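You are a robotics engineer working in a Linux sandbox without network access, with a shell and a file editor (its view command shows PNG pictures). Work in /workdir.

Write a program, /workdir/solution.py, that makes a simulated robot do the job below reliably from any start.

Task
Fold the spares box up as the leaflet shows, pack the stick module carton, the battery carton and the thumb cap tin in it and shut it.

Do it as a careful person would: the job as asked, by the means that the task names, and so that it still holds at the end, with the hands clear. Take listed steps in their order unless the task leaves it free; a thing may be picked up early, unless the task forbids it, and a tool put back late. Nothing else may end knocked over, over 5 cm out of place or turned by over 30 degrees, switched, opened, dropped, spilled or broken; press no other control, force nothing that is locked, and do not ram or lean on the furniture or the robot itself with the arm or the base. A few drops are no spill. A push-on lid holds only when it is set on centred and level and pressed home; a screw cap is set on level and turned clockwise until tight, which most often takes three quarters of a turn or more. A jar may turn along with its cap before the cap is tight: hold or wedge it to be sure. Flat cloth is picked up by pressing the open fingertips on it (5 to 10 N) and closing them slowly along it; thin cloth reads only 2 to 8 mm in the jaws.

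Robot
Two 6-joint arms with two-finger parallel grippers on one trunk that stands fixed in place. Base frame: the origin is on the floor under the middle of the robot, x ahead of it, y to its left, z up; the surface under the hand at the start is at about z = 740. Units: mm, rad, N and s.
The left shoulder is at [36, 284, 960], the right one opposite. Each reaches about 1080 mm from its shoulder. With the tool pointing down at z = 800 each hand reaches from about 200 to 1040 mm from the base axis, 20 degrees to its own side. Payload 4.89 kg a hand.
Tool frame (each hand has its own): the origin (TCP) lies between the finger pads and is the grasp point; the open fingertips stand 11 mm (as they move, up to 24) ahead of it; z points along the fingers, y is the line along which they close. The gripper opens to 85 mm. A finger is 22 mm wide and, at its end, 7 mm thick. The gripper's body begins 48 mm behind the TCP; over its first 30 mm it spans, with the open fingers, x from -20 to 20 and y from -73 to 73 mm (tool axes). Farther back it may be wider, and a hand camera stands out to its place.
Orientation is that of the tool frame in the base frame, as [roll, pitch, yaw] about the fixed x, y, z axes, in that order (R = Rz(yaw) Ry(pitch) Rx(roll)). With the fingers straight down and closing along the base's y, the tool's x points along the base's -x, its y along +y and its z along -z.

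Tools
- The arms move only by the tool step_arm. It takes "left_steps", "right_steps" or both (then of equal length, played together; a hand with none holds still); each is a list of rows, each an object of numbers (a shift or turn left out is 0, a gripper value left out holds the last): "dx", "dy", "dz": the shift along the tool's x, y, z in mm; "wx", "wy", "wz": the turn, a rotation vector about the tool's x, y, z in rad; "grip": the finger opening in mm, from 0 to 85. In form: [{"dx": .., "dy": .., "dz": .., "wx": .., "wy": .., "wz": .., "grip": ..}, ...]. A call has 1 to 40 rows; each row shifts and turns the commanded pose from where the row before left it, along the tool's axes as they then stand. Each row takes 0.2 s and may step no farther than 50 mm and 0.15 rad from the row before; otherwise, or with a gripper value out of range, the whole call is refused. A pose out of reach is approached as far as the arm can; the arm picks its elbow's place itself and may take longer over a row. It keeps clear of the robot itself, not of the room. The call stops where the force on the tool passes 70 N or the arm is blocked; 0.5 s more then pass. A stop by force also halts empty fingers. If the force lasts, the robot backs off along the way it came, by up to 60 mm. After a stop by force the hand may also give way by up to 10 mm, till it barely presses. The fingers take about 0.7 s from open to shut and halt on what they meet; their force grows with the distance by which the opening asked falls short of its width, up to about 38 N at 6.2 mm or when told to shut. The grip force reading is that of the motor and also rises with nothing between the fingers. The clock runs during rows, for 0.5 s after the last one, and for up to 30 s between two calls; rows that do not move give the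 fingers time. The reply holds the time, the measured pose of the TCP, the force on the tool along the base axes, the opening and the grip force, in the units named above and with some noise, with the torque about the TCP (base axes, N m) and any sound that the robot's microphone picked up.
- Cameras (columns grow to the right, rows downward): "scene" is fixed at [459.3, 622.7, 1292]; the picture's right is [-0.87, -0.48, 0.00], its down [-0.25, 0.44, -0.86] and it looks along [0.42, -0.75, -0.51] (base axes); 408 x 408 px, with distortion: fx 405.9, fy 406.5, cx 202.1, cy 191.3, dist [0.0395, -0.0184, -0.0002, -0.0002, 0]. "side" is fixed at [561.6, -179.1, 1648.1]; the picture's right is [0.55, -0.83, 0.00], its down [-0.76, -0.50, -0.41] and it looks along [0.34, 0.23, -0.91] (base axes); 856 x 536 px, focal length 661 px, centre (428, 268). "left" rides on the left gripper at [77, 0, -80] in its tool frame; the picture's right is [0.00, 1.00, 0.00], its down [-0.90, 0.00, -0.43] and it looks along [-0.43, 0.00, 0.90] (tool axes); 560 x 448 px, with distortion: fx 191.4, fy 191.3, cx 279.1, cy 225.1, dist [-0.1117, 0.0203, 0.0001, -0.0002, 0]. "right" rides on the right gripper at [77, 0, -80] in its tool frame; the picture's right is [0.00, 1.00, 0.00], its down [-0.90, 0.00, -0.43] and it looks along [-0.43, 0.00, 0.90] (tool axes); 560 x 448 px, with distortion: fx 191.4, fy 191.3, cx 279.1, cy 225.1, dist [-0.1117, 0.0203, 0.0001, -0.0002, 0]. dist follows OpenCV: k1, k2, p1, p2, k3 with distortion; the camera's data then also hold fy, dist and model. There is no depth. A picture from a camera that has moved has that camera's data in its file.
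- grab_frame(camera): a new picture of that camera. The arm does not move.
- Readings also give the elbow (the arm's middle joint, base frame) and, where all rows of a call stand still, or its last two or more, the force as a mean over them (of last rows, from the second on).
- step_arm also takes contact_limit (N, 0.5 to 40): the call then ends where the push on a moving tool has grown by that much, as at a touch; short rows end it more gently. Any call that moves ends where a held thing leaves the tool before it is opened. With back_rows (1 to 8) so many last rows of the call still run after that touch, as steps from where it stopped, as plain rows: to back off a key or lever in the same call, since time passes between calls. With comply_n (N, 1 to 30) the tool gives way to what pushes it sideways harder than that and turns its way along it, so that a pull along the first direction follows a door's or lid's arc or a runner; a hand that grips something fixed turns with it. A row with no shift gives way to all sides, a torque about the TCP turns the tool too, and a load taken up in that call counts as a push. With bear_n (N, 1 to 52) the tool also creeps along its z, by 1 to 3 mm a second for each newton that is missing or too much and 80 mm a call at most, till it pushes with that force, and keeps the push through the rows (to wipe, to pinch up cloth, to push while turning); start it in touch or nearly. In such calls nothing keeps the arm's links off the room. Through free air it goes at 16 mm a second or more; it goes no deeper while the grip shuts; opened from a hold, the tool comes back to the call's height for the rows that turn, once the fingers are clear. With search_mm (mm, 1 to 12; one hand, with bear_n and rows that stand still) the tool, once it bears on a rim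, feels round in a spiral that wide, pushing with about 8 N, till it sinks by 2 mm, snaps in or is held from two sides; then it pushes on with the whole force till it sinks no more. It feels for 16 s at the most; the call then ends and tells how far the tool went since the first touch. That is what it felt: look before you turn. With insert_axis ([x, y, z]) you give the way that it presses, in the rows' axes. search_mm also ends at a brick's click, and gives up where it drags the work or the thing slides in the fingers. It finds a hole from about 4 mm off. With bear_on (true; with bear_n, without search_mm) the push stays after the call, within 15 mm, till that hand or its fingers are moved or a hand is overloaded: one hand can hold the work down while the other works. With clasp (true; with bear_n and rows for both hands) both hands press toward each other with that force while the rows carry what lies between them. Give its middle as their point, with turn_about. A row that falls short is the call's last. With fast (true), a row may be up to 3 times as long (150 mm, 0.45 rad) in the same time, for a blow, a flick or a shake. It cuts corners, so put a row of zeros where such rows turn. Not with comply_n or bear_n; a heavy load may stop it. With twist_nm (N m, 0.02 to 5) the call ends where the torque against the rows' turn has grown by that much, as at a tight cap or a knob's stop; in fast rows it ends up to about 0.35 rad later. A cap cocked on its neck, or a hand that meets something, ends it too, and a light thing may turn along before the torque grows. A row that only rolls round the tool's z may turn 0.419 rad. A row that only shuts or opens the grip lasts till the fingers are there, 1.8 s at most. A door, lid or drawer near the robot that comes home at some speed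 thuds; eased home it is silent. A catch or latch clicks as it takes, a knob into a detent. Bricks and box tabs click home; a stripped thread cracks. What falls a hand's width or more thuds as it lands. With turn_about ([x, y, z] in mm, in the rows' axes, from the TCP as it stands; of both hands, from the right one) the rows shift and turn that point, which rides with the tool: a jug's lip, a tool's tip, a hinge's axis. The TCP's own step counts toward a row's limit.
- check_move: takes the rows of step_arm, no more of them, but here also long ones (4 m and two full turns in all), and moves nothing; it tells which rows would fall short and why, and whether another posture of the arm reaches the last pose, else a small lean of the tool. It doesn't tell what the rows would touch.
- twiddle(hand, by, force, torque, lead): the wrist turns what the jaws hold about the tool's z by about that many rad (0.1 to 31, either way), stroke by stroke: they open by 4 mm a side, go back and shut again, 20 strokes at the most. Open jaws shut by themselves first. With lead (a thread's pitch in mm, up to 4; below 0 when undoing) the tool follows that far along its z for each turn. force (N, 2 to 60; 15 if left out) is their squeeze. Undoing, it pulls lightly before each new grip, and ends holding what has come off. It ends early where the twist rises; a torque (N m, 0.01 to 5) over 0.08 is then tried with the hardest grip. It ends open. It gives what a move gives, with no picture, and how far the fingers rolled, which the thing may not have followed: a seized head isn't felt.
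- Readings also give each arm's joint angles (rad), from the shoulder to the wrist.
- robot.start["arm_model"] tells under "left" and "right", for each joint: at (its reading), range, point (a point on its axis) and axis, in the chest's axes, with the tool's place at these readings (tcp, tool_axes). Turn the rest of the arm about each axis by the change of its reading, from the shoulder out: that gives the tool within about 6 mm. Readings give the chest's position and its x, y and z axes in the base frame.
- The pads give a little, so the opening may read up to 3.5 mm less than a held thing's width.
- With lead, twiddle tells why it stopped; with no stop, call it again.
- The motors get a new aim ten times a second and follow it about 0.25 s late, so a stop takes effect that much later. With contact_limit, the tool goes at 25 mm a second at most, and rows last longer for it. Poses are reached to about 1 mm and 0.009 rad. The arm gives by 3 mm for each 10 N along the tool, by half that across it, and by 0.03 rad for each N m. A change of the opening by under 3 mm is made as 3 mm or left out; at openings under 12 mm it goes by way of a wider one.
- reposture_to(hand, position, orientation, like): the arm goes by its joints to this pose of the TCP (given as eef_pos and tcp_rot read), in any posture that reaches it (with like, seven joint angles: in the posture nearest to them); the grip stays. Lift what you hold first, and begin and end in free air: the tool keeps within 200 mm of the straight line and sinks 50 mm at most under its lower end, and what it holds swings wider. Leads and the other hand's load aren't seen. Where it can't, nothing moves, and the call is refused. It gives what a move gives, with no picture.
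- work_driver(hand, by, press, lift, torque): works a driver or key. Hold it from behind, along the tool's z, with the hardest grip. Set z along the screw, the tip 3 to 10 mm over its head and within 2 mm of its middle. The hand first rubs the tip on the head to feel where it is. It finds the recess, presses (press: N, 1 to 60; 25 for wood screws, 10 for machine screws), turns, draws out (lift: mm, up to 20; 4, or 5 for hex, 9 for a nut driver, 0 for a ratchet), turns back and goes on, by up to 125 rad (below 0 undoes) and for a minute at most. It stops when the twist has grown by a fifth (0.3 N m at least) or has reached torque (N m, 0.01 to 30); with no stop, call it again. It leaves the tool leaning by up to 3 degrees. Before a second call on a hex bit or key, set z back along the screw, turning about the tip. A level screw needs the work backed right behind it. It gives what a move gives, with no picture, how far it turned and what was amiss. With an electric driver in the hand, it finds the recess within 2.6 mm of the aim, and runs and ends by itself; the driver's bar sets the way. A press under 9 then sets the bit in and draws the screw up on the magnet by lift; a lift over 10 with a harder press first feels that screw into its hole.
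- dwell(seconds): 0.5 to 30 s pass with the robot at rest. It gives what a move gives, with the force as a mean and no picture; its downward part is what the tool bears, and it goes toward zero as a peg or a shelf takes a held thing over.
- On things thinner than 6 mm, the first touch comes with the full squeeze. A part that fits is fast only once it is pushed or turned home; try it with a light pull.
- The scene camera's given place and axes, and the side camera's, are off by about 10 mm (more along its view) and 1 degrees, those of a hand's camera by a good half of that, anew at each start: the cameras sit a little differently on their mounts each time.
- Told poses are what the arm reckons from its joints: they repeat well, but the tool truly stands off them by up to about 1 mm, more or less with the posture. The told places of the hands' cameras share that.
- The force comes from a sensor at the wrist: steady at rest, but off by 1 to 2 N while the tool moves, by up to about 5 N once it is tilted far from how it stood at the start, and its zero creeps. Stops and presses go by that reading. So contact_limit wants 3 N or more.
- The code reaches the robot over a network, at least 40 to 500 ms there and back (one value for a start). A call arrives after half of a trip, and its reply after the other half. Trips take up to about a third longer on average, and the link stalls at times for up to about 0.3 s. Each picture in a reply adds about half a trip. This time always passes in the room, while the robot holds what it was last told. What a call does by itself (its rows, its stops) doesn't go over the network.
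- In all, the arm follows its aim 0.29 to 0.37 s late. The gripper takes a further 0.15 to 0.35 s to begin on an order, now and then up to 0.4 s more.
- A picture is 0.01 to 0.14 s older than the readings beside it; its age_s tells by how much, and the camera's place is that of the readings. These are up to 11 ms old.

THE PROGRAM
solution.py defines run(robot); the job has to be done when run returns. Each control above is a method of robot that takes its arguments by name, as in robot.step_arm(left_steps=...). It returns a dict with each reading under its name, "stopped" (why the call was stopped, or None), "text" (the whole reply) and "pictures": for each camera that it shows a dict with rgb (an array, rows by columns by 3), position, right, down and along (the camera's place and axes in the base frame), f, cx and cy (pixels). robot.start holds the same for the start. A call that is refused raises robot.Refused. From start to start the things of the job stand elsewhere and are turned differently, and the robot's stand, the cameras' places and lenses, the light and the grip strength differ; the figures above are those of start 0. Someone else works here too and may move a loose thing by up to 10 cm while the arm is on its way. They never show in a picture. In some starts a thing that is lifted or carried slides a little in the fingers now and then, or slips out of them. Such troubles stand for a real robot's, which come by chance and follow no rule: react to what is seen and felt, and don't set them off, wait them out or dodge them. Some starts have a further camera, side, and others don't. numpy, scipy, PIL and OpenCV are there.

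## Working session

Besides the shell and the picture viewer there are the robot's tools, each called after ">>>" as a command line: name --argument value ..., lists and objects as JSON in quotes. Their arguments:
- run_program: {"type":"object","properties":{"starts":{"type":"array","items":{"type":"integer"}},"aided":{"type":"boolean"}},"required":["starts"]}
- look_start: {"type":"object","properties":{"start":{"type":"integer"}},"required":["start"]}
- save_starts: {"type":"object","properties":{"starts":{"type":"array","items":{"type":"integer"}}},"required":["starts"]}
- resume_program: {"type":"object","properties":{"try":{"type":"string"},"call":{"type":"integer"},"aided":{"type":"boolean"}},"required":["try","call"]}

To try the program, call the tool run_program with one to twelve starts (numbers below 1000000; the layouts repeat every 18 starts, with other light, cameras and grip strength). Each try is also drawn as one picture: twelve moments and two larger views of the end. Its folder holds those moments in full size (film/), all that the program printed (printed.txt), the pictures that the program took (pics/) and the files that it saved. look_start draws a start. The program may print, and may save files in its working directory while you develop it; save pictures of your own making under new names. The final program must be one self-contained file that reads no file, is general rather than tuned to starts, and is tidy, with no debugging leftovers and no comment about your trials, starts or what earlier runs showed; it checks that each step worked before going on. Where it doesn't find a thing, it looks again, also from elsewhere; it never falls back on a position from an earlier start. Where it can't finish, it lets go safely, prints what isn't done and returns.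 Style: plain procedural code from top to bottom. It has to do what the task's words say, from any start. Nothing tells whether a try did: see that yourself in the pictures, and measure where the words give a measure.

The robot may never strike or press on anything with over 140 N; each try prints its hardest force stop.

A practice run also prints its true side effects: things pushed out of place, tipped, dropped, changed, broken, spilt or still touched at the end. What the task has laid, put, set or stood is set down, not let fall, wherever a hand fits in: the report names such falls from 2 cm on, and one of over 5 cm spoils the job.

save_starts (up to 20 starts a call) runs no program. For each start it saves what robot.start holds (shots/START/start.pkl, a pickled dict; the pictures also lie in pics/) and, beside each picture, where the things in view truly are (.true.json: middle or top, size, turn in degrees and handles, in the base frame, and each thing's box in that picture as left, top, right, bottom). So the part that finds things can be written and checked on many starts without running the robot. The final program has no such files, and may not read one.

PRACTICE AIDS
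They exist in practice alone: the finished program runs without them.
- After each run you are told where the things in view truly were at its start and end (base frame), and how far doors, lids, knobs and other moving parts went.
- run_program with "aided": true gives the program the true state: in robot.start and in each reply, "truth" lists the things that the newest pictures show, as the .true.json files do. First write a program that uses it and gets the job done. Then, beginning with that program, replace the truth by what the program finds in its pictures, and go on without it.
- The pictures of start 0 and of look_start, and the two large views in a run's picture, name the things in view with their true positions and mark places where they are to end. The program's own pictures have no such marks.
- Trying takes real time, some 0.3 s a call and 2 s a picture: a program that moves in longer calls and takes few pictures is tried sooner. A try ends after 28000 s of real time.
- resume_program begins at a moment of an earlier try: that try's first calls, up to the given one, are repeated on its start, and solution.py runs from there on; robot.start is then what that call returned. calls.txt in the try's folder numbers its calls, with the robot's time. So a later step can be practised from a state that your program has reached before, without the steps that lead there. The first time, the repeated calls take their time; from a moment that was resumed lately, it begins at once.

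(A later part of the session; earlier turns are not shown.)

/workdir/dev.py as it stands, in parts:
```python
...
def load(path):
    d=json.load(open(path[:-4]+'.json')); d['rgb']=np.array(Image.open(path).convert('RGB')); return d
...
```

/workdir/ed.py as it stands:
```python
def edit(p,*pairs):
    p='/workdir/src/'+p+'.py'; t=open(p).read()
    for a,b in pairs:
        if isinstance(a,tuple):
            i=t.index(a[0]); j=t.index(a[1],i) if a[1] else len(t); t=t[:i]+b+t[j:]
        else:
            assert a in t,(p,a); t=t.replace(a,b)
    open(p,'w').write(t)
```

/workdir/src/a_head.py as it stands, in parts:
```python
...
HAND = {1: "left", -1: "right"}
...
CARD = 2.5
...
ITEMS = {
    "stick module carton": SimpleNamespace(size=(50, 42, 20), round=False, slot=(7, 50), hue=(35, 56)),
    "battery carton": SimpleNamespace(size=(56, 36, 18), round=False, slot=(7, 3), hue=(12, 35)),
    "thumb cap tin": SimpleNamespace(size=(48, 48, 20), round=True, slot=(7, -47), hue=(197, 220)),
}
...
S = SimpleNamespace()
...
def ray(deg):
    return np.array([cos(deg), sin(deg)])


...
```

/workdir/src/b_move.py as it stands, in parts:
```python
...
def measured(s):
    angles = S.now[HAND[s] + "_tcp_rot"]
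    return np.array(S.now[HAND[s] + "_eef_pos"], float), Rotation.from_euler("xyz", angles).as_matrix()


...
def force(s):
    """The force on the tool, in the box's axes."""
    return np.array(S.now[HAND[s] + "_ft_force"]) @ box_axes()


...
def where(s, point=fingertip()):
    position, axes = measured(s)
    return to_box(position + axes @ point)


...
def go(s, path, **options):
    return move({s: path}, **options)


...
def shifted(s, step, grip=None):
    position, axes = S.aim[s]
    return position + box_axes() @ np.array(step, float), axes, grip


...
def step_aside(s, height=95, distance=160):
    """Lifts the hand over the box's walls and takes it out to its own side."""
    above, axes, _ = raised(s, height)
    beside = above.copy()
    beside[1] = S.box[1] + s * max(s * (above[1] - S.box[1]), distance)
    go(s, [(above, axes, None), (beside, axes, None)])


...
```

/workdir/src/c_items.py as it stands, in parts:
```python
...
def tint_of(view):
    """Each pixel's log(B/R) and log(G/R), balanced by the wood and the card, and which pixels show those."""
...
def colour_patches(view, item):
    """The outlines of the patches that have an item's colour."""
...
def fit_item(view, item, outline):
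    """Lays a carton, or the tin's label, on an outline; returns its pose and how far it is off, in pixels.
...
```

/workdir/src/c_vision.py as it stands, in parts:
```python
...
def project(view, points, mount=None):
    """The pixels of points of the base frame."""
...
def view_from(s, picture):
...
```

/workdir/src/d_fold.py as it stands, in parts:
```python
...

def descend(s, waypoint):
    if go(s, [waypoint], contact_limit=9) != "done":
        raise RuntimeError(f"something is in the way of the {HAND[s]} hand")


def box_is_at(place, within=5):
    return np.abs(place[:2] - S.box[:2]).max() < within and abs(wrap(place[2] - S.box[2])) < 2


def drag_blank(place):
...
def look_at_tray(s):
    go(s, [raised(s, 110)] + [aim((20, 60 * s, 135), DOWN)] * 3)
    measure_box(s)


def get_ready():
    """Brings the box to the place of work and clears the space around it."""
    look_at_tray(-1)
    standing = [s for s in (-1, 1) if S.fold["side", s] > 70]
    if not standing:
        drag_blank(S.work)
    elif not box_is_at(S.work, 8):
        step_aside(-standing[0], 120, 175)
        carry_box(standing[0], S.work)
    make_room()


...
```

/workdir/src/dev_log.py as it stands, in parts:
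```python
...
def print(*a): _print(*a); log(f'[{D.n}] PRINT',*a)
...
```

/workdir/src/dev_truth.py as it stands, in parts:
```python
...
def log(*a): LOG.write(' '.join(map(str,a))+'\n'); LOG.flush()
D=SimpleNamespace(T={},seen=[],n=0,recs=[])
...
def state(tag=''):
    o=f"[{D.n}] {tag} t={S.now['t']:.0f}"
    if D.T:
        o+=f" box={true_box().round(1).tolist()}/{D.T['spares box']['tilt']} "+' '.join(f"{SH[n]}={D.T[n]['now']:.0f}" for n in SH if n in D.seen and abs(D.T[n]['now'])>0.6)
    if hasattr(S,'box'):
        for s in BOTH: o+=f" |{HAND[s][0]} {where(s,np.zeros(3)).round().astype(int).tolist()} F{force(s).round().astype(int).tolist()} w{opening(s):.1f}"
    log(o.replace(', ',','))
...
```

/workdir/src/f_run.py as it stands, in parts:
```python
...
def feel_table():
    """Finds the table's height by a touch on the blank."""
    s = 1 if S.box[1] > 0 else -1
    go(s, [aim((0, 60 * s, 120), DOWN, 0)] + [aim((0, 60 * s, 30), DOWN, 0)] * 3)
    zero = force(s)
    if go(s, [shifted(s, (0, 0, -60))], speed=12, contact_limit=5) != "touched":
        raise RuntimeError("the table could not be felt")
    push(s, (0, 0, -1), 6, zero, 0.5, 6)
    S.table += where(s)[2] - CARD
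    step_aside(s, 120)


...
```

>>> resume_program --try "053_start7" --call 221 --aided true

```text
start 7: the program ran to its end; ended at 528 s after 2 calls; force stops 0; side effects: none; picture: runs/058_start7/film.png
truly, at the start (base frame, mm): spares box middle [774.0, -35.0, 741.0], turned -82.0 degrees; stick module carton middle [837.0, 244.0, 750.0], turned -94.0 degrees; spares box inside top [776.0, -34.0, 743.0], turned -82.0 degrees; battery carton middle [959.0, 176.0, 749.0], turned -59.0 degrees; thumb cap tin middle [937.0, -183.0, 750.0], turned -109.0 degrees; spares box right front ear middle [704.0, -153.0, 741.0], turned to -0.0 degrees (shut 90.0, open 0.0); spares box right side middle [789.0, -142.0, 741.0], turned to 0.0 degrees (shut 90.0, open 0.0); spares box right back ear middle [870.0, -131.0, 741.0], turned to 0.0 degrees (shut 90.0, open 0.0); spares box wall top middle [667.0, -49.0, 741.0], turned to -0.0 degrees (shut 90.0, open 0.0); spares box front wall middle [692.0, -46.0, 741.0], turned to -0.0 degrees (shut 90.0, open 0.0); spares box inner wall middle [643.0, -52.0, 741.0], turned to 0.0 degrees (shut 90.0, open 0.0); blue lead middle [808.0, 414.0, 742.0]; polishing cloth middle [883.0, -466.0, 762.0], its own corners [[820.0, -409.0, 746.0], [797.0, -496.0, 743.0], [939.0, -435.0, 745.0], [926.0, -403.0, 748.0]], 26% lying open; spares box left front ear middle [675.0, 61.0, 741.0], turned to -0.0 degrees (shut 90.0, open 0.0); spares box left side middle [760.0, 73.0, 741.0], turned to 0.0 degrees (shut 90.0, open 0.0); spares box back wall middle [857.0, -24.0, 741.0], turned to -0.0 degrees (shut 90.0, open 0.0)
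truly, at the end (base frame, mm): spares box middle [633.0, 26.0, 741.0], turned -91.0 degrees; stick module carton middle [837.0, 244.0, 750.0], turned -94.0 degrees; spares box inside top [635.0, 26.0, 743.0], turned -91.0 degrees; battery carton middle [747.0, 235.0, 749.0], turned -59.0 degrees; thumb cap tin middle [835.0, -167.0, 750.0], turned -109.0 degrees; spares box left side middle [634.0, 117.0, 763.0], turned to 80.1 degrees (shut 90.0, open 0.0); spares box left back ear middle [693.0, 91.0, 767.0], turned to 87.6 degrees (shut 90.0, open 0.0); spares box left front ear middle [576.0, 91.0, 767.0], turned to 89.7 degrees (shut 90.0, open 0.0); spares box back wall middle [716.0, 25.0, 742.0], turned to 0.0 degrees (shut 90.0, open 0.0); spares box right side middle [631.0, -64.0, 763.0], turned to 79.8 degrees (shut 90.0, open 0.0); spares box front wall middle [550.0, 28.0, 741.0], turned to -1.4 degrees (shut 90.0, open 0.0); spares box right back ear middle [690.0, -41.0, 767.0], turned to 90.3 degrees (shut 90.0, open 0.0); spares box wall top middle [525.0, 28.0, 740.0], turned to -0.0 degrees (shut 90.0, open 0.0); spares box right front ear middle [574.0, -36.0, 767.0], turned to 90.0 degrees (shut 90.0, open 0.0); spares box inner wall middle [500.0, 29.0, 740.0], turned to -0.0 degrees (shut 90.0, open 0.0); spares box lid middle [794.0, 23.0, 742.0], turned to -0.0 degrees (shut 90.0, open 0.0)
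truly, parts that move: spares box right front ear turns from 90 (shut) to 0 (open) degrees: -0 at the start, -25.7 to 154.3 on the way, 90 at the end; spares box right side turns from 90 (shut) to 0 (open) degrees: 0 at the start, 0 to 145.3 on the way, 79.8 at the end; spares box right back ear turns from 90 (shut) to 0 (open) degrees: 0 at the start, -25.7 to 154.4 on the way, 90.3 at the end; spares box wall top turns from 90 (shut) to 0 (open) degrees: -0 at the start, -0 to -0 on the way, -0 at the end; spares box front wall turns from 90 (shut) to 0 (open) degrees: -0 at the start, -1.8 to 0.2 on the way, -1.4 at the end; spares box inner wall turns from 90 (shut) to 0 (open) degrees: 0 at the start, 0 to 0 on the way, -0 at the end; spares box left front ear turns from 90 (shut) to 0 (open) degrees: -0 at the start, -27.9 to 153.6 on the way, 89.7 at the end; spares box left side turns from 90 (shut) to 0 (open) degrees: 0 at the start, -0.1 to 146.5 on the way, 80.1 at the end
```

```bash
cd /workdir; cat runs/058*/log.txt | cut -c1-250 | head -60
```

```text
[0] begin t=524 box=[632.6,26.4,-1.1]/0 Ls=80 Rs=80 Lfe=90 Rfe=90 Lbe=88 Rbe=90 fw=-1 |l [3,50,65] F[0,0,-1] w0.0 |r [0,-160,95] F[0,0,2] w0.0
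done t: 526.0
left_eef_pos: [639.9, 77.0, 773.1]
left_tcp_rot: [3.142, 0.263, 1.564]
left_ft_force: [-0.3, 0.5, -1.0]
left_wrist_torque: [-0.13, -0.06, 0.02]
left_width: 0.0
left_finger_force: 16.0
left_joint angles: [0.239, 0.679, 0.0, 1.726, 2.468, 1.314, -1.33]
left_elbow: [318.0, 349.8, 1291.0]
right_eef_pos: [633.6, -133.6, 836.6]
right_tcp_rot: [3.138, 0.269, -1.578]
right_ft_force: [0.4, 0.1, 1.4]
right_wrist_torque: [-0.07, 0.06, 0.05]
right_width: 0.0
right_finger_force: 18.7
right_joint angles: [0.15, 0.517, 0.0, 1.791, 2.347, 1.306, -1.408]
right_elbow: [267.0, -381.9, 1329.0]
left joints allow a turn about the tool's z of: [1.571, -4.363]
chest position: [0.1, 0.2, 959.9]
chest axes: [[1.0, 0.0, 0.0], [0.0, 1.0, 0.0], [0.0, 0.0, 1.0]]
[1] after t=526 box=[632.6,26.4,-1.1]/0 Ls=80 Rs=80 Lfe=90 Rfe=90 Lbe=88 Rbe=90 fw=-1 |l [5,51,32] F[0,0,-1] w0.0 |r [0,-160,95] F[0,0,1] w0.0
[ 4.9330903  55.07389403  6.54344225]
[2] rest t=528 box=[632.6,26.4,-1.1]/0 Ls=80 Rs=80 Lfe=90 Rfe=90 Lbe=88 Rbe=90 fw=-1 |l [5,51,32] F[-1,1,-1] w0.0 |r [0,-160,95] F[0,0,1] w0.0
t: 527.6
left_eef_pos: [639.8, 77.0, 773.1]
left_tcp_rot: [3.142, 0.263, 1.564]
left_ft_force: [-0.6, 0.6, -1.0]
left_mean force: [-0.48, 0.54, -1.06]
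left_wrist_torque: [-0.15, -0.09, 0.04]
left_width: 0.0
left_finger_force: 16.3
left_joint angles: [0.239, 0.679, 0.0, 1.726, 2.468, 1.314, -1.33]
left_elbow: [318.0, 349.8, 1291.0]
right_eef_pos: [633.7, -133.6, 836.6]
right_tcp_rot: [3.138, 0.269, -1.578]
right_ft_force: [0.4, 0.1, 1.3]
right_mean force: [0.31, 0.0, 1.4]
right_wrist_torque: [-0.08, 0.07, 0.04]
right_width: 0.0
right_finger_force: 19.0
right_joint angles: [0.15, 0.517, 0.0, 1.791, 2.347, 1.306, -1.408]
right_elbow: [267.0, -381.9, 1329.0]
left joints allow a turn about the tool's z of: [1.571, -4.363]
chest position: [0.1, 0.2, 959.9]
chest axes: [[1.0, 0.0, 0.0], [0.0, 1.0, 0.0], [0.0, 0.0, 1.0]]
```

```bash
cd /workdir; python3 - <<'EOF'
exec(open('/workdir/ed.py').read())
edit('d_fold',(("def descend(","def box_is_at("),'''def descend(s, waypoint):
    for _ in range(2):
        if go(s, [waypoint], contact_limit=9) == "done" or np.linalg.norm(measured(s)[0] - waypoint[0]) < 3:
            return
        go(s, [shifted(s, (0, 0, 10))])
    raise RuntimeError(f"something is in the way of the {HAND[s]} hand")


'''),
('''    look_at_tray(-1)
    standing =''','''    step_aside(1, 120, 175)
    look_at_tray(-1)
    standing ='''))
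edit('f_run',("    S.table += where(s)[2] - CARD\n","    S.table += where(s)[2] - CARD - 0.5\n"))
t=open('src/dev_log.py').read()
t+='''_descend=descend
def descend(s,w):
    n=D.n; z=force(s)
    try: _descend(s,w)
    finally:
        if D.n>n+1 or S.now['stopped']: state(f'descend stop {S.now["stopped"]} from F{z.round()}')
'''
open('src/dev_log.py','w').write(t)
EOF
./mkd
```

```text
(no output)
```

>>> run_program --starts '[1,4,5,6,7,8]' --aided true

```text
start 1: the program ran to its end; ended at 884 s after 419 calls; force stops 0; side effects: none; picture: runs/059_start1/film.png
truly, at the start (base frame, mm): spares box middle [764.0, -20.0, 741.0], turned -92.0 degrees; stick module carton middle [816.0, 216.0, 750.0], turned -77.0 degrees; spares box inside top [765.0, -20.0, 743.0], turned -92.0 degrees; battery carton middle [999.0, 230.0, 749.0], turned -58.0 degrees; thumb cap tin middle [888.0, -188.0, 750.0], turned -87.0 degrees; blue lead middle [808.0, 414.0, 742.0]; spares box right front ear middle [675.0, -125.0, 741.0], turned to -0.0 degrees (shut 90.0, open 0.0); spares box right side middle [760.0, -128.0, 741.0], turned to 0.0 degrees (shut 90.0, open 0.0); blue video plug middle [917.0, 369.0, 746.0], turned -90.0 degrees; blue video plug middle [917.0, 461.0, 746.0], turned -90.0 degrees; spares box wall top middle [655.0, -17.0, 741.0], turned to -0.0 degrees (shut 90.0, open 0.0); spares box front wall middle [680.0, -17.0, 741.0], turned to -0.0 degrees (shut 90.0, open 0.0); spares box inner wall middle [631.0, -16.0, 741.0], turned to 0.0 degrees (shut 90.0, open 0.0); spares box right back ear middle [843.0, -130.0, 741.0], turned to 0.0 degrees (shut 90.0, open 0.0); red barrel plug middle [917.0, 522.0, 746.0],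 turned -90.0 degrees; spares box back wall middle [847.0, -22.0, 741.0], turned to -0.0 degrees (shut 90.0, open 0.0)
truly, at the end (base frame, mm): spares box middle [713.0, 9.0, 741.0], turned 0.0 degrees; stick module carton middle [664.0, 14.0, 753.0], turned -91.0 degrees; spares box inside top [713.0, 10.0, 743.0], turned 0.0 degrees; battery carton middle [710.0, 18.0, 752.0], turned -91.0 degrees; thumb cap tin middle [760.0, 16.0, 753.0], turned 4.0 degrees; spares box wall top middle [713.0, -50.0, 784.0], turned to 92.3 degrees (shut 90.0, open 0.0); spares box front wall middle [713.0, -53.0, 763.0], turned to 89.3 degrees (shut 90.0, open 0.0); spares box inner wall middle [713.0, -46.0, 763.0], turned to 86.8 degrees (shut 90.0, open 0.0); spares box lid flap middle [713.0, -42.0, 767.0], turned to 86.0 degrees (shut 90.0, open 0.0); spares box right front ear middle [772.0, -50.0, 763.0], turned to 89.5 degrees (shut 90.0, open 0.0); spares box left front ear middle [653.0, -50.0, 763.0], turned to 89.5 degrees (shut 90.0, open 0.0); spares box back wall middle [713.0, 71.0, 763.0], turned to 87.0 degrees (shut 90.0, open 0.0); spares box left back ear middle [651.0, 67.0, 763.0], turned to 89.3 degrees (shut 90.0, open 0.0); spares box right back ear middle [775.0, 67.0, 763.0], turned to 89.3 degrees (shut 90.0, open 0.0); spares box lid middle [713.0, 16.0, 784.0], turned to 93.3 degrees (shut 90.0, open 0.0); spares box left lid wing middle [632.0, 13.0, 768.0], turned to 92.4 degrees (shut 90.0, open 0.0)
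truly, parts that move: spares box right front ear turns from 90 (shut) to 0 (open) degrees: -0 at the start, -27.9 to 154.1 on the way, 89.5 at the end; spares box right side turns from 90 (shut) to 0 (open) degrees: 0 at the start, 0 to 146.5 on the way, 89.7 at the end; spares box wall top turns from 90 (shut) to 0 (open) degrees: -0 at the start, -0 to 95.1 on the way, 92.3 at the end; spares box front wall turns from 90 (shut) to 0 (open) degrees: -0 at the start, -1.8 to 90.7 on the way, 89.3 at the end; spares box inner wall turns from 90 (shut) to 0 (open) degrees: 0 at the start, 0 to 115.8 on the way, 86.8 at the end; spares box right back ear turns from 90 (shut) to 0 (open) degrees: 0 at the start, -27.9 to 150.2 on the way, 89.3 at the end; spares box back wall turns from 90 (shut) to 0 (open) degrees: -0 at the start, -0.6 to 90.6 on the way, 87 at the end; spares box left front ear turns from 90 (shut) to 0 (open) degrees: -0 at the start, -28.8 to 153.5 on the way, 89.5 at the end
The box is folded, packed and shut.

start 4: the program ran to its end; ended at 988 s after 427 calls; force stops 0; side effects: none; picture: runs/059_start4/film.png
truly, at the start (base frame, mm): spares box middle [757.0, 9.0, 741.0], turned -80.0 degrees; stick module carton middle [860.0, 244.0, 750.0], turned -80.0 degrees; spares box inside top [759.0, 10.0, 743.0], turned -80.0 degrees; battery carton middle [962.0, 196.0, 749.0], turned -101.0 degrees; thumb cap tin middle [841.0, -174.0, 750.0], turned -78.0 degrees; spares box right front ear middle [692.0, -112.0, 741.0], turned to -0.0 degrees (shut 90.0, open 0.0); spares box right side middle [776.0, -97.0, 741.0], turned to 0.0 degrees (shut 90.0, open 0.0); spares box inner wall middle [627.0, -14.0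, 741.0], turned to -0.0 degrees (shut 90.0, open 0.0); spares box wall top middle [651.0, -10.0, 741.0], turned to -0.0 degrees (shut 90.0, open 0.0); spares box front wall middle [675.0, -5.0, 741.0], turned to -0.0 degrees (shut 90.0, open 0.0); spares box right back ear middle [858.0, -82.0, 741.0], turned to 0.0 degrees (shut 90.0, open 0.0); blue lead middle [808.0, 414.0, 742.0]; spares box left front ear middle [654.0, 100.0, 741.0], turned to -0.0 degrees (shut 90.0, open 0.0); spares box back wall middle [839.0, 24.0, 741.0], turned to -0.0 degrees (shut 90.0, open 0.0); blue video plug middle [917.0, 369.0, 746.0], turned -90.0 degrees; spares box left side middle [738.0, 116.0, 741.0], turned to 0.0 degrees (shut 90.0, open 0.0)
truly, at the end (base frame, mm): spares box middle [713.0, 12.0, 741.0], turned 0.0 degrees; stick module carton middle [664.0, 20.0, 753.0], turned -91.0 degrees; spares box inside top [713.0, 14.0, 743.0], turned 0.0 degrees; battery carton middle [712.0, 20.0, 752.0], turned -91.0 degrees; thumb cap tin middle [760.0, 18.0, 753.0], turned 12.0 degrees; spares box wall top middle [713.0, -47.0, 784.0], turned to 93.0 degrees (shut 90.0, open 0.0); spares box front wall middle [713.0, -50.0, 763.0], turned to 89.3 degrees (shut 90.0, open 0.0); spares box inner wall middle [713.0, -43.0, 763.0], turned to 86.1 degrees (shut 90.0, open 0.0); spares box lid flap middle [713.0, -38.0, 767.0], turned to 86.1 degrees (shut 90.0, open 0.0); spares box left front ear middle [653.0, -46.0, 763.0], turned to 89.5 degrees (shut 90.0, open 0.0); spares box right front ear middle [772.0, -47.0, 763.0], turned to 89.5 degrees (shut 90.0, open 0.0); spares box back wall middle [713.0, 75.0, 763.0], turned to 87.0 degrees (shut 90.0, open 0.0);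 spares box left back ear middle [651.0, 71.0, 763.0], turned to 89.3 degrees (shut 90.0, open 0.0); spares box right back ear middle [776.0, 70.0, 763.0], turned to 89.3 degrees (shut 90.0, open 0.0); spares box lid middle [713.0, 19.0, 784.0], turned to 93.2 degrees (shut 90.0, open 0.0); spares box left lid wing middle [632.0, 17.0, 768.0], turned to 91.9 degrees (shut 90.0, open 0.0)
truly, parts that move: spares box right front ear turns from 90 (shut) to 0 (open) degrees: -0 at the start, -27.9 to 153.2 on the way, 89.5 at the end; spares box right side turns from 90 (shut) to 0 (open) degrees: 0 at the start, 0 to 146.5 on the way, 89.6 at the end; spares box inner wall turns from 90 (shut) to 0 (open) degrees: -0 at the start, -0 to 112 on the way, 86.1 at the end; spares box wall top turns from 90 (shut) to 0 (open) degrees: -0 at the start, -0 to 94.6 on the way, 93 at the end; spares box front wall turns from 90 (shut) to 0 (open) degrees: -0 at the start, -1.8 to 90.7 on the way, 89.3 at the end; spares box right back ear turns from 90 (shut) to 0 (open) degrees: 0 at the start, -27.9 to 150.5 on the way, 89.3 at the end; spares box left front ear turns from 90 (shut) to 0 (open) degrees: -0 at the start, -27.9 to 153.6 on the way, 89.5 at the end; spares box back wall turns from 90 (shut) to 0 (open) degrees: -0 at the start, -0.5 to 90.6 on the way, 87 at the end
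The box is folded, packed and shut.

start 5: the program ran to its end; ended at 1551 s after 802 calls; force stops 0; side effects: none; picture: runs/059_start5/film.png
truly, at the start (base frame, mm): spares box middle [783.0, 36.0, 741.0], turned -120.0 degrees; stick module carton middle [868.0, 209.0, 750.0], turned -69.0 degrees; spares box inside top [785.0, 35.0, 743.0], turned -120.0 degrees; battery carton middle [941.0, 177.0, 749.0], turned -69.0 degrees; thumb cap tin middle [930.0, -170.0, 750.0], turned -90.0 degrees; spares box right side middle [730.0, -58.0, 741.0], turned to 0.0 degrees (shut 90.0, open 0.0); spares box right front ear middle [656.0, -16.0, 741.0], turned to -0.0 degrees (shut 90.0, open 0.0); spares box right back ear middle [802.0, -99.0, 741.0], turned to 0.0 degrees (shut 90.0, open 0.0); spares box right lid wing middle [877.0, -131.0, 741.0], turned to 0.0 degrees (shut 90.0, open 0.0); spares box front wall middle [711.0, 77.0, 741.0], turned to -0.0 degrees (shut 90.0, open 0.0); spares box wall top middle [689.0, 89.0, 741.0], turned to -0.0 degrees (shut 90.0, open 0.0); spares box inner wall middle [668.0, 101.0, 741.0], turned to 0.0 degrees (shut 90.0, open 0.0); spares box back wall middle [856.0, -6.0, 741.0], turned to -0.0 degrees (shut 90.0, open 0.0); spares box lid middle [923.0, -44.0, 741.0], turned to -0.0 degrees (shut 90.0, open 0.0); spares box left front ear middle [763.0, 172.0, 741.0], turned to -0.0 degrees (shut 90.0, open 0.0); spares box left side middle [837.0, 130.0, 741.0], turned to 0.0 degrees (shut 90.0, open 0.0)
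truly, at the end (base frame, mm): spares box middle [631.0, 25.0, 741.0], turned -90.0 degrees; stick module carton middle [638.0, 75.0, 753.0], turned -179.0 degrees; spares box inside top [633.0, 25.0, 743.0], turned -90.0 degrees; battery carton middle [639.0, 29.0, 752.0], turned -179.0 degrees; thumb cap tin middle [637.0, -22.0, 753.0], turned -89.0 degrees; spares box left lid wing middle [765.0, 108.0, 815.0], turned to 91.4 degrees (shut 90.0, open 0.0); spares box right lid wing middle [767.0, -55.0, 815.0], turned to 94.2 degrees (shut 90.0, open 0.0); spares box lid flap middle [820.0, 27.0, 851.0], turned to 49.2 degrees (shut 90.0, open 0.0); spares box lid middle [773.0, 26.0, 800.0], turned to 0.3 degrees (shut 90.0, open 0.0); blue video plug middle [917.0, 369.0, 746.0], turned -90.0 degrees; blue lead middle [808.0, 414.0, 742.0]; spares box left back ear middle [690.0, 88.0, 763.0], turned to 87.9 degrees (shut 90.0, open 0.0); spares box right back ear middle [691.0, -36.0, 762.0], turned to 87.9 degrees (shut 90.0, open 0.0); spares box right side middle [632.0, -61.0, 763.0], turned to 91.2 degrees (shut 90.0, open 0.0); spares box left side middle [631.0, 112.0, 763.0], turned to 89.6 degrees (shut 90.0, open 0.0); blue video plug middle [917.0, 461.0, 746.0], turned -90.0 degrees
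truly, parts that move: spares box right side turns from 90 (shut) to 0 (open) degrees: 0 at the start, -0.1 to 146.4 on the way, 91.2 at the end; spares box right front ear turns from 90 (shut) to 0 (open) degrees: -0 at the start, -27.9 to 153 on the way, 89.6 at the end; spares box right back ear turns from 90 (shut) to 0 (open) degrees: 0 at the start, -27.9 to 151 on the way, 87.9 at the end; spares box right lid wing turns from 90 (shut) to 0 (open) degrees: 0 at the start, 0 to 162.1 on the way, 94.2 at the end; spares box front wall turns from 90 (shut) to 0 (open) degrees: -0 at the start, -1.8 to 90.7 on the way, 89.3 at the end; spares box wall top turns from 90 (shut) to 0 (open) degrees: -0 at the start, -0 to 95.1 on the way, 93.1 at the end; spares box inner wall turns from 90 (shut) to 0 (open) degrees: 0 at the start, 0 to 116.9 on the way, 85.9 at the end; spares box back wall turns from 90 (shut) to 0 (open) degrees: -0 at the start, -0.6 to 77.1 on the way, 36.1 at the end
Trouble with the step 'pack the cartons and the tin': the thumb cap tin could not be picked up
Trouble with the step 'pack the cartons and the tin': the thumb cap tin could not be picked up
Trouble with the step 'pack the cartons and the tin': the thumb cap tin could not be found
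Trouble with the step 'pack the cartons and the tin': the thumb cap tin could not be found
Not done: pack the cartons and the tin, shut the lid

start 6: the program ran to its end; ended at 1067 s after 538 calls; force stops 0; side effects: none; picture: runs/059_start6/film.png
truly, at the start (base frame, mm): spares box middle [767.0, 40.0, 741.0], turned -94.0 degrees; stick module carton middle [768.0, 233.0, 750.0], turned -97.0 degrees; spares box inside top [769.0, 40.0, 743.0], turned -94.0 degrees; battery carton middle [1019.0, 203.0, 749.0], turned -86.0 degrees; thumb cap tin middle [939.0, -161.0, 750.0], turned -85.0 degrees; spares box left front ear middle [690.0, 154.0, 741.0], turned to -0.0 degrees (shut 90.0, open 0.0); spares box inner wall middle [635.0, 49.0, 741.0], turned to 0.0 degrees (shut 90.0, open 0.0); spares box right front ear middle [675.0, -62.0, 741.0], turned to -0.0 degrees (shut 90.0, open 0.0); spares box left side middle [775.0, 148.0, 741.0], turned to 0.0 degrees (shut 90.0, open 0.0); spares box wall top middle [659.0, 47.0, 741.0], turned to -0.0 degrees (shut 90.0, open 0.0); spares box front wall middle [684.0, 46.0, 741.0], turned to -0.0 degrees (shut 90.0, open 0.0); blue lead middle [808.0, 414.0, 742.0]; spares box right side middle [760.0, -68.0, 741.0], turned to 0.0 degrees (shut 90.0, open 0.0); spares box left back ear middle [857.0, 142.0, 741.0], turned to 0.0 degrees (shut 90.0, open 0.0); spares box right back ear middle [842.0, -74.0, 741.0], turned to 0.0 degrees (shut 90.0, open 0.0); blue video plug middle [917.0, 369.0, 746.0], turned -90.0 degrees
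truly, at the end (base frame, mm): spares box middle [635.0, 24.0, 741.0], turned -90.0 degrees; stick module carton middle [643.0, 75.0, 753.0], turned 179.0 degrees; spares box inside top [637.0, 24.0, 743.0], turned -90.0 degrees; battery carton middle [643.0, 27.0, 752.0], turned 179.0 degrees; thumb cap tin middle [643.0, -22.0, 753.0], turned -85.0 degrees; spares box right lid wing middle [764.0, -59.0, 817.0], turned to 90.4 degrees (shut 90.0, open 0.0); spares box left lid wing middle [765.0, 105.0, 818.0], turned to 91.7 degrees (shut 90.0, open 0.0); spares box lid flap middle [812.0, 23.0, 861.0], turned to 50.3 degrees (shut 90.0, open 0.0); spares box lid middle [773.0, 23.0, 804.0], turned to 12.6 degrees (shut 90.0, open 0.0); blue video plug middle [917.0, 369.0, 746.0], turned -90.0 degrees; blue lead middle [808.0, 414.0, 742.0]; spares box right back ear middle [694.0, -38.0, 763.0], turned to 87.3 degrees (shut 90.0, open 0.0); spares box left back ear middle [695.0, 86.0, 763.0], turned to 87.6 degrees (shut 90.0, open 0.0); spares box right side middle [635.0, -62.0, 763.0], turned to 90.3 degrees (shut 90.0, open 0.0); spares box left side middle [636.0, 111.0, 763.0], turned to 89.5 degrees (shut 90.0, open 0.0); blue video plug middle [917.0, 461.0, 746.0], turned -90.0 degrees
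truly, parts that move: spares box left front ear turns from 90 (shut) to 0 (open) degrees: -0 at the start, -27.9 to 153.7 on the way, 89.5 at the end; spares box inner wall turns from 90 (shut) to 0 (open) degrees: 0 at the start, 0 to 115.7 on the way, 86.8 at the end; spares box right front ear turns from 90 (shut) to 0 (open) degrees: -0 at the start, -27.9 to 154.2 on the way, 89.5 at the end; spares box left side turns from 90 (shut) to 0 (open) degrees: 0 at the start, 0 to 146.6 on the way, 89.5 at the end; spares box wall top turns from 90 (shut) to 0 (open) degrees: -0 at the start, -0 to 94.2 on the way, 92.3 at the end; spares box front wall turns from 90 (shut) to 0 (open) degrees: -0 at the start, -1.8 to 90.7 on the way, 89.3 at the end; spares box right side turns from 90 (shut) to 0 (open) degrees: 0 at the start, 0 to 146.5 on the way, 90.3 at the end; spares box left back ear turns from 90 (shut) to 0 (open) degrees: 0 at the start, -27.9 to 150.8 on the way, 87.6 at the end
Trouble with the step 'pack the cartons and the tin': the thumb cap tin could not be found
Trouble with the step 'pack the cartons and the tin': the thumb cap tin could not be found
Trouble with the step 'pack the cartons and the tin': the thumb cap tin could not be found
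Trouble with the step 'pack the cartons and the tin': the thumb cap tin could not be found
Not done: pack the cartons and the tin, shut the lid

start 7: the program ran to its end; ended at 1001 s after 441 calls; force stops 0; side effects: none; picture: runs/059_start7/film.png
truly, at the start (base frame, mm): spares box middle [774.0, -35.0, 741.0], turned -82.0 degrees; stick module carton middle [837.0, 244.0, 750.0], turned -94.0 degrees; spares box inside top [776.0, -34.0, 743.0], turned -82.0 degrees; battery carton middle [959.0, 176.0, 749.0], turned -59.0 degrees; thumb cap tin middle [937.0, -183.0, 750.0], turned -109.0 degrees; spares box right front ear middle [704.0, -153.0, 741.0], turned to -0.0 degrees (shut 90.0, open 0.0); spares box right side middle [789.0, -142.0, 741.0], turned to 0.0 degrees (shut 90.0, open 0.0); spares box right back ear middle [870.0, -131.0, 741.0], turned to 0.0 degrees (shut 90.0, open 0.0); spares box wall top middle [667.0, -49.0, 741.0], turned to -0.0 degrees (shut 90.0, open 0.0); spares box front wall middle [692.0, -46.0, 741.0], turned to -0.0 degrees (shut 90.0, open 0.0); spares box inner wall middle [643.0, -52.0, 741.0], turned to 0.0 degrees (shut 90.0, open 0.0); blue lead middle [808.0, 414.0, 742.0]; polishing cloth middle [883.0, -466.0, 762.0], its own corners [[820.0, -409.0, 746.0], [797.0, -496.0, 743.0], [939.0, -435.0, 745.0], [926.0, -403.0, 748.0]], 26% lying open; spares box left front ear middle [675.0, 61.0, 741.0], turned to -0.0 degrees (shut 90.0, open 0.0); spares box left side middle [760.0, 73.0, 741.0], turned to 0.0 degrees (shut 90.0, open 0.0); spares box back wall middle [857.0, -24.0, 741.0], turned to -0.0 degrees (shut 90.0, open 0.0)
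truly, at the end (base frame, mm): spares box middle [711.0, 14.0, 741.0], turned 1.0 degrees; stick module carton middle [665.0, 20.0, 753.0], turned -89.0 degrees; spares box inside top [711.0, 15.0, 743.0], turned 1.0 degrees; battery carton middle [710.0, 21.0, 752.0], turned -89.0 degrees; thumb cap tin middle [759.0, 21.0, 753.0], turned -19.0 degrees; spares box wall top middle [712.0, -45.0, 784.0], turned to 93.2 degrees (shut 90.0, open 0.0); spares box front wall middle [712.0, -48.0, 763.0], turned to 89.3 degrees (shut 90.0, open 0.0); spares box lid flap middle [712.0, -37.0, 768.0], turned to 86.8 degrees (shut 90.0, open 0.0); spares box inner wall middle [712.0, -41.0, 763.0], turned to 85.8 degrees (shut 90.0, open 0.0); spares box left front ear middle [652.0, -45.0, 763.0], turned to 89.5 degrees (shut 90.0, open 0.0); spares box right front ear middle [771.0, -44.0, 763.0], turned to 89.6 degrees (shut 90.0, open 0.0); spares box back wall middle [711.0, 76.0, 763.0], turned to 87.0 degrees (shut 90.0, open 0.0); spares box left back ear middle [649.0, 71.0, 763.0], turned to 89.3 degrees (shut 90.0, open 0.0); spares box right back ear middle [773.0, 73.0, 763.0], turned to 89.4 degrees (shut 90.0, open 0.0); spares box lid middle [711.0, 21.0, 785.0], turned to 92.5 degrees (shut 90.0, open 0.0); spares box left lid wing middle [630.0, 17.0, 769.0], turned to 92.0 degrees (shut 90.0, open 0.0)
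truly, parts that move: spares box right front ear turns from 90 (shut) to 0 (open) degrees: -0 at the start, -27.7 to 155.4 on the way, 89.6 at the end; spares box right side turns from 90 (shut) to 0 (open) degrees: 0 at the start, 0 to 146 on the way, 90.3 at the end; spares box right back ear turns from 90 (shut) to 0 (open) degrees: 0 at the start, -27.7 to 151.2 on the way, 89.4 at the end; spares box wall top turns from 90 (shut) to 0 (open) degrees: -0 at the start, -0 to 94.5 on the way, 93.2 at the end; spares box front wall turns from 90 (shut) to 0 (open) degrees: -0 at the start, -1.8 to 90.8 on the way, 89.3 at the end; spares box inner wall turns from 90 (shut) to 0 (open) degrees: 0 at the start, 0 to 110.4 on the way, 85.8 at the end; spares box left front ear turns from 90 (shut) to 0 (open) degrees: -0 at the start, -25.2 to 153.6 on the way, 89.5 at the end; spares box left side turns from 90 (shut) to 0 (open) degrees: 0 at the start, -0.1 to 145.2 on the way, 89.5 at the end
The box is folded, packed and shut.

start 8: the program ran to its end; ended at 963 s after 440 calls; force stops 0; side effects: none; picture: runs/059_start8/film.png
truly, at the start (base frame, mm): spares box middle [785.0, 26.0, 741.0], turned -104.0 degrees; stick module carton middle [785.0, 231.0, 750.0], turned -65.0 degrees; spares box inside top [787.0, 25.0, 743.0], turned -104.0 degrees; battery carton middle [941.0, 164.0, 749.0], turned -102.0 degrees; thumb cap tin middle [905.0, -186.0, 750.0], turned -83.0 degrees; spares box right front ear middle [676.0, -58.0, 741.0], turned to -0.0 degrees (shut 90.0, open 0.0); spares box right side middle [759.0, -79.0, 741.0], turned to 0.0 degrees (shut 90.0, open 0.0); spares box right back ear middle [839.0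, -99.0, 741.0], turned to 0.0 degrees (shut 90.0, open 0.0); spares box front wall middle [705.0, 46.0, 741.0], turned to -0.0 degrees (shut 90.0, open 0.0); spares box wall top middle [681.0, 52.0, 741.0], turned to -0.0 degrees (shut 90.0, open 0.0); spares box inner wall middle [657.0, 58.0, 741.0], turned to 0.0 degrees (shut 90.0, open 0.0); spares box right lid wing middle [920.0, -109.0, 741.0], turned to 0.0 degrees (shut 90.0, open 0.0); spares box back wall middle [866.0, 5.0, 741.0], turned to -0.0 degrees (shut 90.0, open 0.0); spares box left front ear middle [729.0, 151.0, 741.0], turned to -0.0 degrees (shut 90.0, open 0.0); spares box lid middle [942.0, -14.0, 741.0], turned to -0.0 degrees (shut 90.0, open 0.0); polishing cloth middle [883.0, -466.0, 762.0], its own corners [[820.0, -409.0, 746.0], [797.0, -496.0, 743.0], [939.0, -435.0, 745.0], [926.0, -403.0, 748.0]], 26% lying open
truly, at the end (base frame, mm): spares box middle [711.0, 7.0, 741.0], turned 0.0 degrees; stick module carton middle [661.0, 13.0, 753.0], turned -90.0 degrees; spares box inside top [711.0, 8.0, 743.0], turned 0.0 degrees; battery carton middle [709.0, 14.0, 752.0], turned -90.0 degrees; thumb cap tin middle [758.0, 15.0, 753.0], turned 8.0 degrees; spares box wall top middle [711.0, -52.0, 784.0], turned to 92.9 degrees (shut 90.0, open 0.0); spares box front wall middle [711.0, -55.0, 763.0], turned to 89.3 degrees (shut 90.0, open 0.0); spares box inner wall middle [711.0, -48.0, 763.0], turned to 86.2 degrees (shut 90.0, open 0.0); spares box lid flap middle [711.0, -44.0, 767.0], turned to 86.3 degrees (shut 90.0, open 0.0); spares box right front ear middle [770.0, -52.0, 763.0], turned to 89.5 degrees (shut 90.0, open 0.0); spares box left front ear middle [651.0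, -52.0, 763.0], turned to 89.5 degrees (shut 90.0, open 0.0); spares box back wall middle [711.0, 69.0, 763.0], turned to 87.0 degrees (shut 90.0, open 0.0); spares box left back ear middle [649.0, 65.0, 763.0], turned to 89.3 degrees (shut 90.0, open 0.0); spares box right back ear middle [773.0, 65.0, 763.0], turned to 89.3 degrees (shut 90.0, open 0.0); spares box lid middle [711.0, 14.0, 784.0], turned to 93.0 degrees (shut 90.0, open 0.0); spares box right lid wing middle [793.0, 11.0, 769.0], turned to 89.1 degrees (shut 90.0, open 0.0)
truly, parts that move: spares box right front ear turns from 90 (shut) to 0 (open) degrees: -0 at the start, -26.9 to 153.6 on the way, 89.5 at the end; spares box right side turns from 90 (shut) to 0 (open) degrees: 0 at the start, 0 to 145.8 on the way, 90.1 at the end; spares box right back ear turns from 90 (shut) to 0 (open) degrees: 0 at the start, -26.9 to 150.7 on the way, 89.3 at the end; spares box front wall turns from 90 (shut) to 0 (open) degrees: -0 at the start, -1.8 to 90.8 on the way, 89.3 at the end; spares box wall top turns from 90 (shut) to 0 (open) degrees: -0 at the start, -0 to 95.1 on the way, 92.9 at the end; spares box inner wall turns from 90 (shut) to 0 (open) degrees: 0 at the start, 0 to 114 on the way, 86.2 at the end; spares box right lid wing turns from 90 (shut) to 0 (open) degrees: 0 at the start, 0 to 160.5 on the way, 89.1 at the end; spares box back wall turns from 90 (shut) to 0 (open) degrees: -0 at the start, -0.5 to 90.6 on the way, 87 at the end
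The box is folded, packed and shut.
```

```bash
cd /workdir; cat > R <<'EOF'
#!/bin/bash
# summary of runs with this prefix
for d in /workdir/runs/$1_*; do echo "--- $(basename $d)"; grep -E "PRINT|!|ERR|descend|stopped|== " $d/log.txt | grep -v "== .* True" | sed 's/box=\[[^]]*\]//' | cut -c1-${2:-150} | head -${3:-14}; grep "== shut" $d/log.txt; done
EOF
chmod +x R; ./R 059
```

```text
--- 059_start1
[110] see-1 ok=True c=0.36 0.5s   !Rbe -3/-11
[123] see1 ok=True c=0.29 0.4s   !Rbe -3/-11
[131] see1 ok=True c=0.30 0.6s  Lfe=90 !Rbe -3/-11
[139] see1 ok=True c=0.30 0.6s  Lbe=88 !Rbe -3/-11
[147] see-1 ok=True c=0.36 0.4s   !Rbe -3/-11
[155] see-1 ok=True c=0.37 0.6s  Rfe=90 !Ls 86/80 !Rbe -3/-11
   [205] > stopped in row 3 (right hand): the held thing left the tool; the commanded pose is now the measured one
[377] see-1 ok=True c=0.49 0.4s   !Lbe 98/87
[396] see-1 ok=True c=0.44 0.3s   ERR [0.2,1.6,0.1]
   [405] > stopped in row 4 (left hand): the held thing left the tool; the commanded pose is now the measured one
[415] see-1 ok=True c=0.48 2.2s  bw=95 lid=85 ERR [-1.9,1.6,0.1] !Lfe 83/90 !lid 85/93
[419] PRINT The box is folded, packed and shut.
[415] == shut the lid True t=875
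--- 059_start4
   [201] > stopped in row 3 (left hand): the held thing left the tool; the commanded pose is now the measured one
   [207] > stopped in row 3 (right hand): the held thing left the tool; the commanded pose is now the measured one
[404] see-1 ok=True c=0.43 0.4s   ERR [-1.2,1.6,-0.2]
   [413] > stopped in row 4 (left hand): the held thing left the tool; the commanded pose is now the measured one
[423] see-1 ok=True c=0.48 2.1s  bw=92 lid=87 ERR [-3.2,1.3,-0.4]
[427] PRINT The box is folded, packed and shut.
[423] == shut the lid True t=978
--- 059_start5
   [277] > stopped in row 3 (left hand): the held thing left the tool; the commanded pose is now the measured one
   [281] > stopped in row 3 (right hand): the held thing left the tool; the commanded pose is now the measured one
[435] see-1 ok=True c=0.44 1.3s  bw=35 lid=3 tk=42 ERR [-0.6,-1.7,0.4] !tk 42/49
[578] PRINT Trouble with the step 'pack the cartons and the tin': the thumb cap tin could not be picked up
[585] see1 ok=True c=0.42 3.0s  Ls=89 Rs=91 Lfe=96 Rfe=96 Lbe=88 Rbe=88 fw=90 wt=92 iw=87 bw=37 lid=0 Lw=90 Rw=-0 tk=44 !Lfe 96/90 !Rfe 96/90 !Rw -0/9
[585] see-1 ok=True c=0.43 3.1s  Ls=88 Rs=90 Lfe=97 Rfe=96 Lbe=88 Rbe=88 fw=89 wt=92 iw=87 bw=36 lid=-0 Lw=88 Rw=92 tk=42 !Lfe 97/90 !Rfe 96/90 !tk 42
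[684] PRINT Trouble with the step 'pack the cartons and the tin': the thumb cap tin could not be picked up
[691] see1 ok=True c=0.42 3.1s  Ls=89 Rs=91 Lfe=97 Rfe=96 Lbe=88 Rbe=87 fw=90 wt=92 iw=86 bw=35 lid=3 Lw=91 Rw=91 tk=43 !Lfe 97/90 !Rfe 96/90
[691] see-1 ok=True c=0.43 3.1s  Ls=88 Rs=90 Lfe=97 Rfe=96 Lbe=88 Rbe=88 fw=89 wt=92 iw=87 bw=36 lid=-0 Lw=88 Rw=92 tk=42 !Lfe 97/90 !Rfe 96/90 !tk 42
[744] see-1 ok=True c=0.47 0.4s   !Lfe 97/90 !Rfe 96/90
[771] PRINT Trouble with the step 'pack the cartons and the tin': the thumb cap tin could not be found
[778] see1 ok=True c=0.42 2.8s  Ls=89 Rs=91 Lfe=97 Rfe=99 Lbe=89 Rbe=88 fw=90 wt=92 iw=87 bw=36 lid=0 Lw=91 Rw=92 tk=44 !Lfe 97/90 !Rfe 99/90
[778] see-1 ok=True c=0.43 2.8s  Ls=88 Rs=90 Lfe=96 Rfe=97 Lbe=88 Rbe=88 fw=89 wt=92 iw=87 bw=36 lid=-0 Lw=88 Rw=92 tk=42 !Lfe 96/90 !Rfe 97/90 !tk 42
[798] PRINT Trouble with the step 'pack the cartons and the tin': the thumb cap tin could not be found
--- 059_start6
[31] see-1 ok=True c=0.31 0.4s   ERR [1.6,1.3,-0.5]
[36] see-1 ok=True c=0.30 0.4s   ERR [1.5,1.0,-0.7]
[120] see-1 ok=True c=0.33 0.8s  Rs=83 Rfe=-11 Rbe=-3 !Rbe -3/-11
[126] see-1 ok=True c=0.31 0.4s   !Rbe -3/-11
[149] see1 ok=True c=0.35 0.5s   !Rbe -3/-11
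[157] see1 ok=True c=0.35 0.5s  Lfe=90 !Rbe -3/-11
[165] see1 ok=True c=0.34 0.5s  Lbe=88 !Rbe -3/-11
[173] see-1 ok=True c=0.30 0.4s   !Rbe -3/-11
[181] see-1 ok=True c=0.31 0.6s  Rfe=90 !Ls 87/80 !Rbe -3/-11
[189] see-1 ok=True c=0.30 0.6s  Rbe=87 !Ls 87/80
   [228] > stopped in row 3 (left hand): the held thing left the tool; the commanded pose is now the measured one
   [232] > stopped in row 3 (right hand): the held thing left the tool; the commanded pose is now the measured one
[271] see1 ok=True c=0.38 0.5s   ERR [0.2,1.8,-0.6]
[287] see1 ok=True c=0.40 0.5s  Lw=90 ERR [0.2,2.4,-0.5]
--- 059_start7
   [221] > stopped in row 3 (left hand): the held thing left the tool; the commanded pose is now the measured one
   [224] > stopped in row 3 (right hand): the held thing left the tool; the commanded pose is now the measured one
[351] see-1 ok=True c=0.34 1.4s  bw=35 lid=3 tk=45 !tk 45/52
[400] see-1 ok=True c=0.45 0.4s   !Lbe 99/88
[411] see-1 ok=True c=0.33 0.4s   !Lbe 96/88
[419] see-1 ok=True c=0.34 0.4s   ERR [1.7,-1.3,0.6]
[437] see-1 ok=True c=0.45 2.3s  bw=92 lid=87 !Lfe 83/90
[441] PRINT The box is folded, packed and shut.
[437] == shut the lid True t=991
--- 059_start8
   [220] > stopped in row 3 (left hand): the held thing left the tool; the commanded pose is now the measured one
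   [223] > stopped in row 3 (right hand): the held thing left the tool; the commanded pose is now the measured one
[349] see-1 ok=True c=0.38 1.5s  bw=40 lid=3 tk=47 !lid 3/12
[364] see1 ok=True c=0.40 0.5s   !lid 3/12
[381] see1 ok=True c=0.42 0.4s   !lid 3/12
[398] see-1 ok=True c=0.47 0.4s   !lid 3/12
[409] see-1 ok=True c=0.38 0.4s   !lid 3/12
[417] see-1 ok=True c=0.39 0.4s   !lid 3/11
   [426] > stopped in row 5 (left hand): the held thing left the tool; the commanded pose is now the measured one
[440] PRINT The box is folded, packed and shut.
[436] == shut the lid True t=953
```

```bash
cd /workdir; grep -E "items|set_down|PRINT|==" runs/059_start5/log.txt | cut -c1-110 | sed -n '/raise the back/,$p' | head -50; echo; grep -E "items|set_down|PRINT|==" runs/059_start6/log.txt | cut -c1-110 | sed -n '/raise the back/,$p' | head -30
```

```text
[435] == raise the back wall True t=959
[439] items1 batt=[129,207,-70] stic=[239,182,-70] thum=-
[440] items-1 thum=-
[444] items1 thum=-
[445] items-1 thum=-
[449] items1 thum=-
[450] items-1 thum=-
[454] items1 thum=[202,-198,-3]
[455] items-1
[459] items1 stic=[239,182,-69]
[470] set_down[7,50]->True t=1022 box=[631.4,25.4,0.4]/0 Ls=90 Lfe=90 Rfe=90 Lbe=88 Rbe=88 fw=89 wt=93 iw=86 b
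[472] items1 stic=[6,49,1]
[476] items1 batt=[126,205,-69]
[487] set_down[7,3]->True t=1060 box=[631.4,25.4,0.4]/0 Ls=90 Rs=91 Lfe=90 Rfe=90 Lbe=88 Rbe=88 fw=89 wt=93 iw
[489] items1 batt=[7,3,0]
[493] items-1 thum=-
[497] items1 thum=-
[498] items-1 thum=-
[502] items1 thum=-
[503] items-1 thum=-
[507] items1 thum=-
[508] items-1 thum=-
[512] items1 thum=[201,-201,-2]
[513] items-1
[517] items-1 thum=[199,-200,-2]
[522] items-1 thum=[255,-213,-1]
[526] items-1 thum=-
[530] items1 thum=-
[531] items-1 thum=-
[535] items1 thum=[258,-212,-2]
[536] items-1
[540] items-1 thum=-
[544] items1 thum=-
[545] items-1 thum=-
[549] items1 thum=[258,-211,0]
[550] items-1
[554] items-1 thum=-
[558] items1 thum=-
[559] items-1 thum=-
[563] items1 thum=[258,-212,2]
[564] items-1
[568] items-1 thum=-
[572] items1 thum=-
[573] items-1 thum=-
[577] items1 thum=[257,-212,-3]
[578] items-1
[578] PRINT Trouble with the step 'pack the cartons and the tin': the thumb cap tin could not be picked up
[589] items1 batt=- stic=- thum=-
[590] items-1 batt=- stic=- thum=-
[594] items1 batt=- stic=- thum=[258,-212,0]

[358] == raise the back wall True t=780
[362] items1 batt=[221,188,-86] stic=[129,210,85] thum=-
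[363] items-1 thum=[200,-192,7]
[367] items1 stic=[128,208,83]
[378] set_down[7,50]->True t=819 box=[635.3,24.4,-0.5]/0 Ls=90 Lfe=90 Rfe=90 Lbe=88 Rbe=87 fw=89 wt=92 iw=87 b
[380] items1 stic=[7,49,0]
[384] items1 batt=[222,192,-85]
[395] set_down[7,3]->True t=852 box=[635.4,24.4,-0.4]/0 Ls=90 Rs=90 Lfe=90 Rfe=90 Lbe=88 Rbe=87 fw=89 wt=92 iw
[397] items1 batt=[7,2,-1]
[401] items-1 thum=-
[405] items1 thum=-
[406] items-1 thum=-
[410] items1 thum=-
[411] items-1 thum=-
[415] items1 thum=-
[416] items-1 thum=[200,-191,0]
[420] items-1 thum=[201,-188,9]
[431] set_down[7,-47]->True t=910 box=[635.4,24.3,-0.4]/0 Rs=90 Lfe=90 Rfe=90 Lbe=88 Rbe=87 fw=89 wt=92 iw=87 
[433] items-1 thum=-
[437] items1 thum=-
[438] items-1 thum=-
[442] items1 thum=-
[443] items-1 thum=-
[447] items1 thum=-
[448] items-1 thum=-
[452] items1 thum=-
[453] items-1 thum=-
[453] PRINT Trouble with the step 'pack the cartons and the tin': the thumb cap tin could not be found
[464] items1 batt=- stic=- thum=-
[465] items-1 batt=- stic=- thum=-
```

```bash
cd /workdir; python3 - <<'EOF'
exec(open('/workdir/vt.py').read())
ims=[]
for run,n in [('059_start5',493),('059_start5',526),('059_start5',440),('059_start6',401),('059_start6',433),('059_start6',438)]:
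    r=pickle.load(open(f'runs/{run}/look_{n:04d}.pkl','rb')); S.mount=r['mount']; S.table=r['table']; v=view_from(r['s'],r['pic'])
    c=np.array(r['T']['thumb cap tin']['centre'],float); c[2]+=10; p=project(v,c[None])[0].astype(int)
    tint,warm=tint_of(v); it=ITEMS['thumb cap tin']
    ring=project(v,c+np.c_[17*ray(np.arange(0,360,30)).T,np.zeros(12)]).astype(int)
    t=np.median(tint[ring[:,1],ring[:,0]],0); L=np.median(v.light[ring[:,1],ring[:,0],0])
    print(run,n,'tint',t.round(2).tolist(),'hue %.0f'%(np.degrees(np.arctan2(t[1],t[0]))%360),'R %.2f warm R %.2f'%(L,np.median(v.light[warm,0])),[ (round(fit_item(v,it,o)[1],2),len(o)) for o in colour_patches(v,it)])
    im=np.pad(r['pic']['rgb'],((80,80),(80,80),(0,0)))[p[1]+10:p[1]+150,p[0]+10:p[0]+150]; ims.append(cv2.resize(im,None,fx=2,fy=2,interpolation=cv2.INTER_CUBIC))
Image.fromarray(np.hstack(ims)).save('v/a.png')
EOF
```

```text
059_start5 493 tint [-0.92, -0.37] hue 202 R 5.57 warm R 5.38 [(np.float64(1.78), 43)]
059_start5 526 tint [-0.84, -0.31] hue 200 R 5.56 warm R 5.43 [(np.float64(3.77), 17)]
059_start5 440 tint [-0.81, -0.31] hue 201 R 5.56 warm R 5.40 [(np.float64(1.09), 4)]
059_start6 401 tint [-0.75, -0.32] hue 203 R 5.55 warm R 5.30 [(np.float64(2.63), 41)]
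059_start6 433 tint [-0.73, -0.33] hue 204 R 5.55 warm R 5.29 [(np.float64(2.4), 37)]
059_start6 438 tint [-0.08, -0.03] hue 201 R 4.31 warm R 5.25 []Traceback (most recent call last):
  File "<stdin>", line 10, in <module>
cv2.error: OpenCV(4.12.0) /io/opencv/modules/imgproc/src/resize.cpp:4208: error: (-215:Assertion failed) !ssize.empty() in function 'resize'
```

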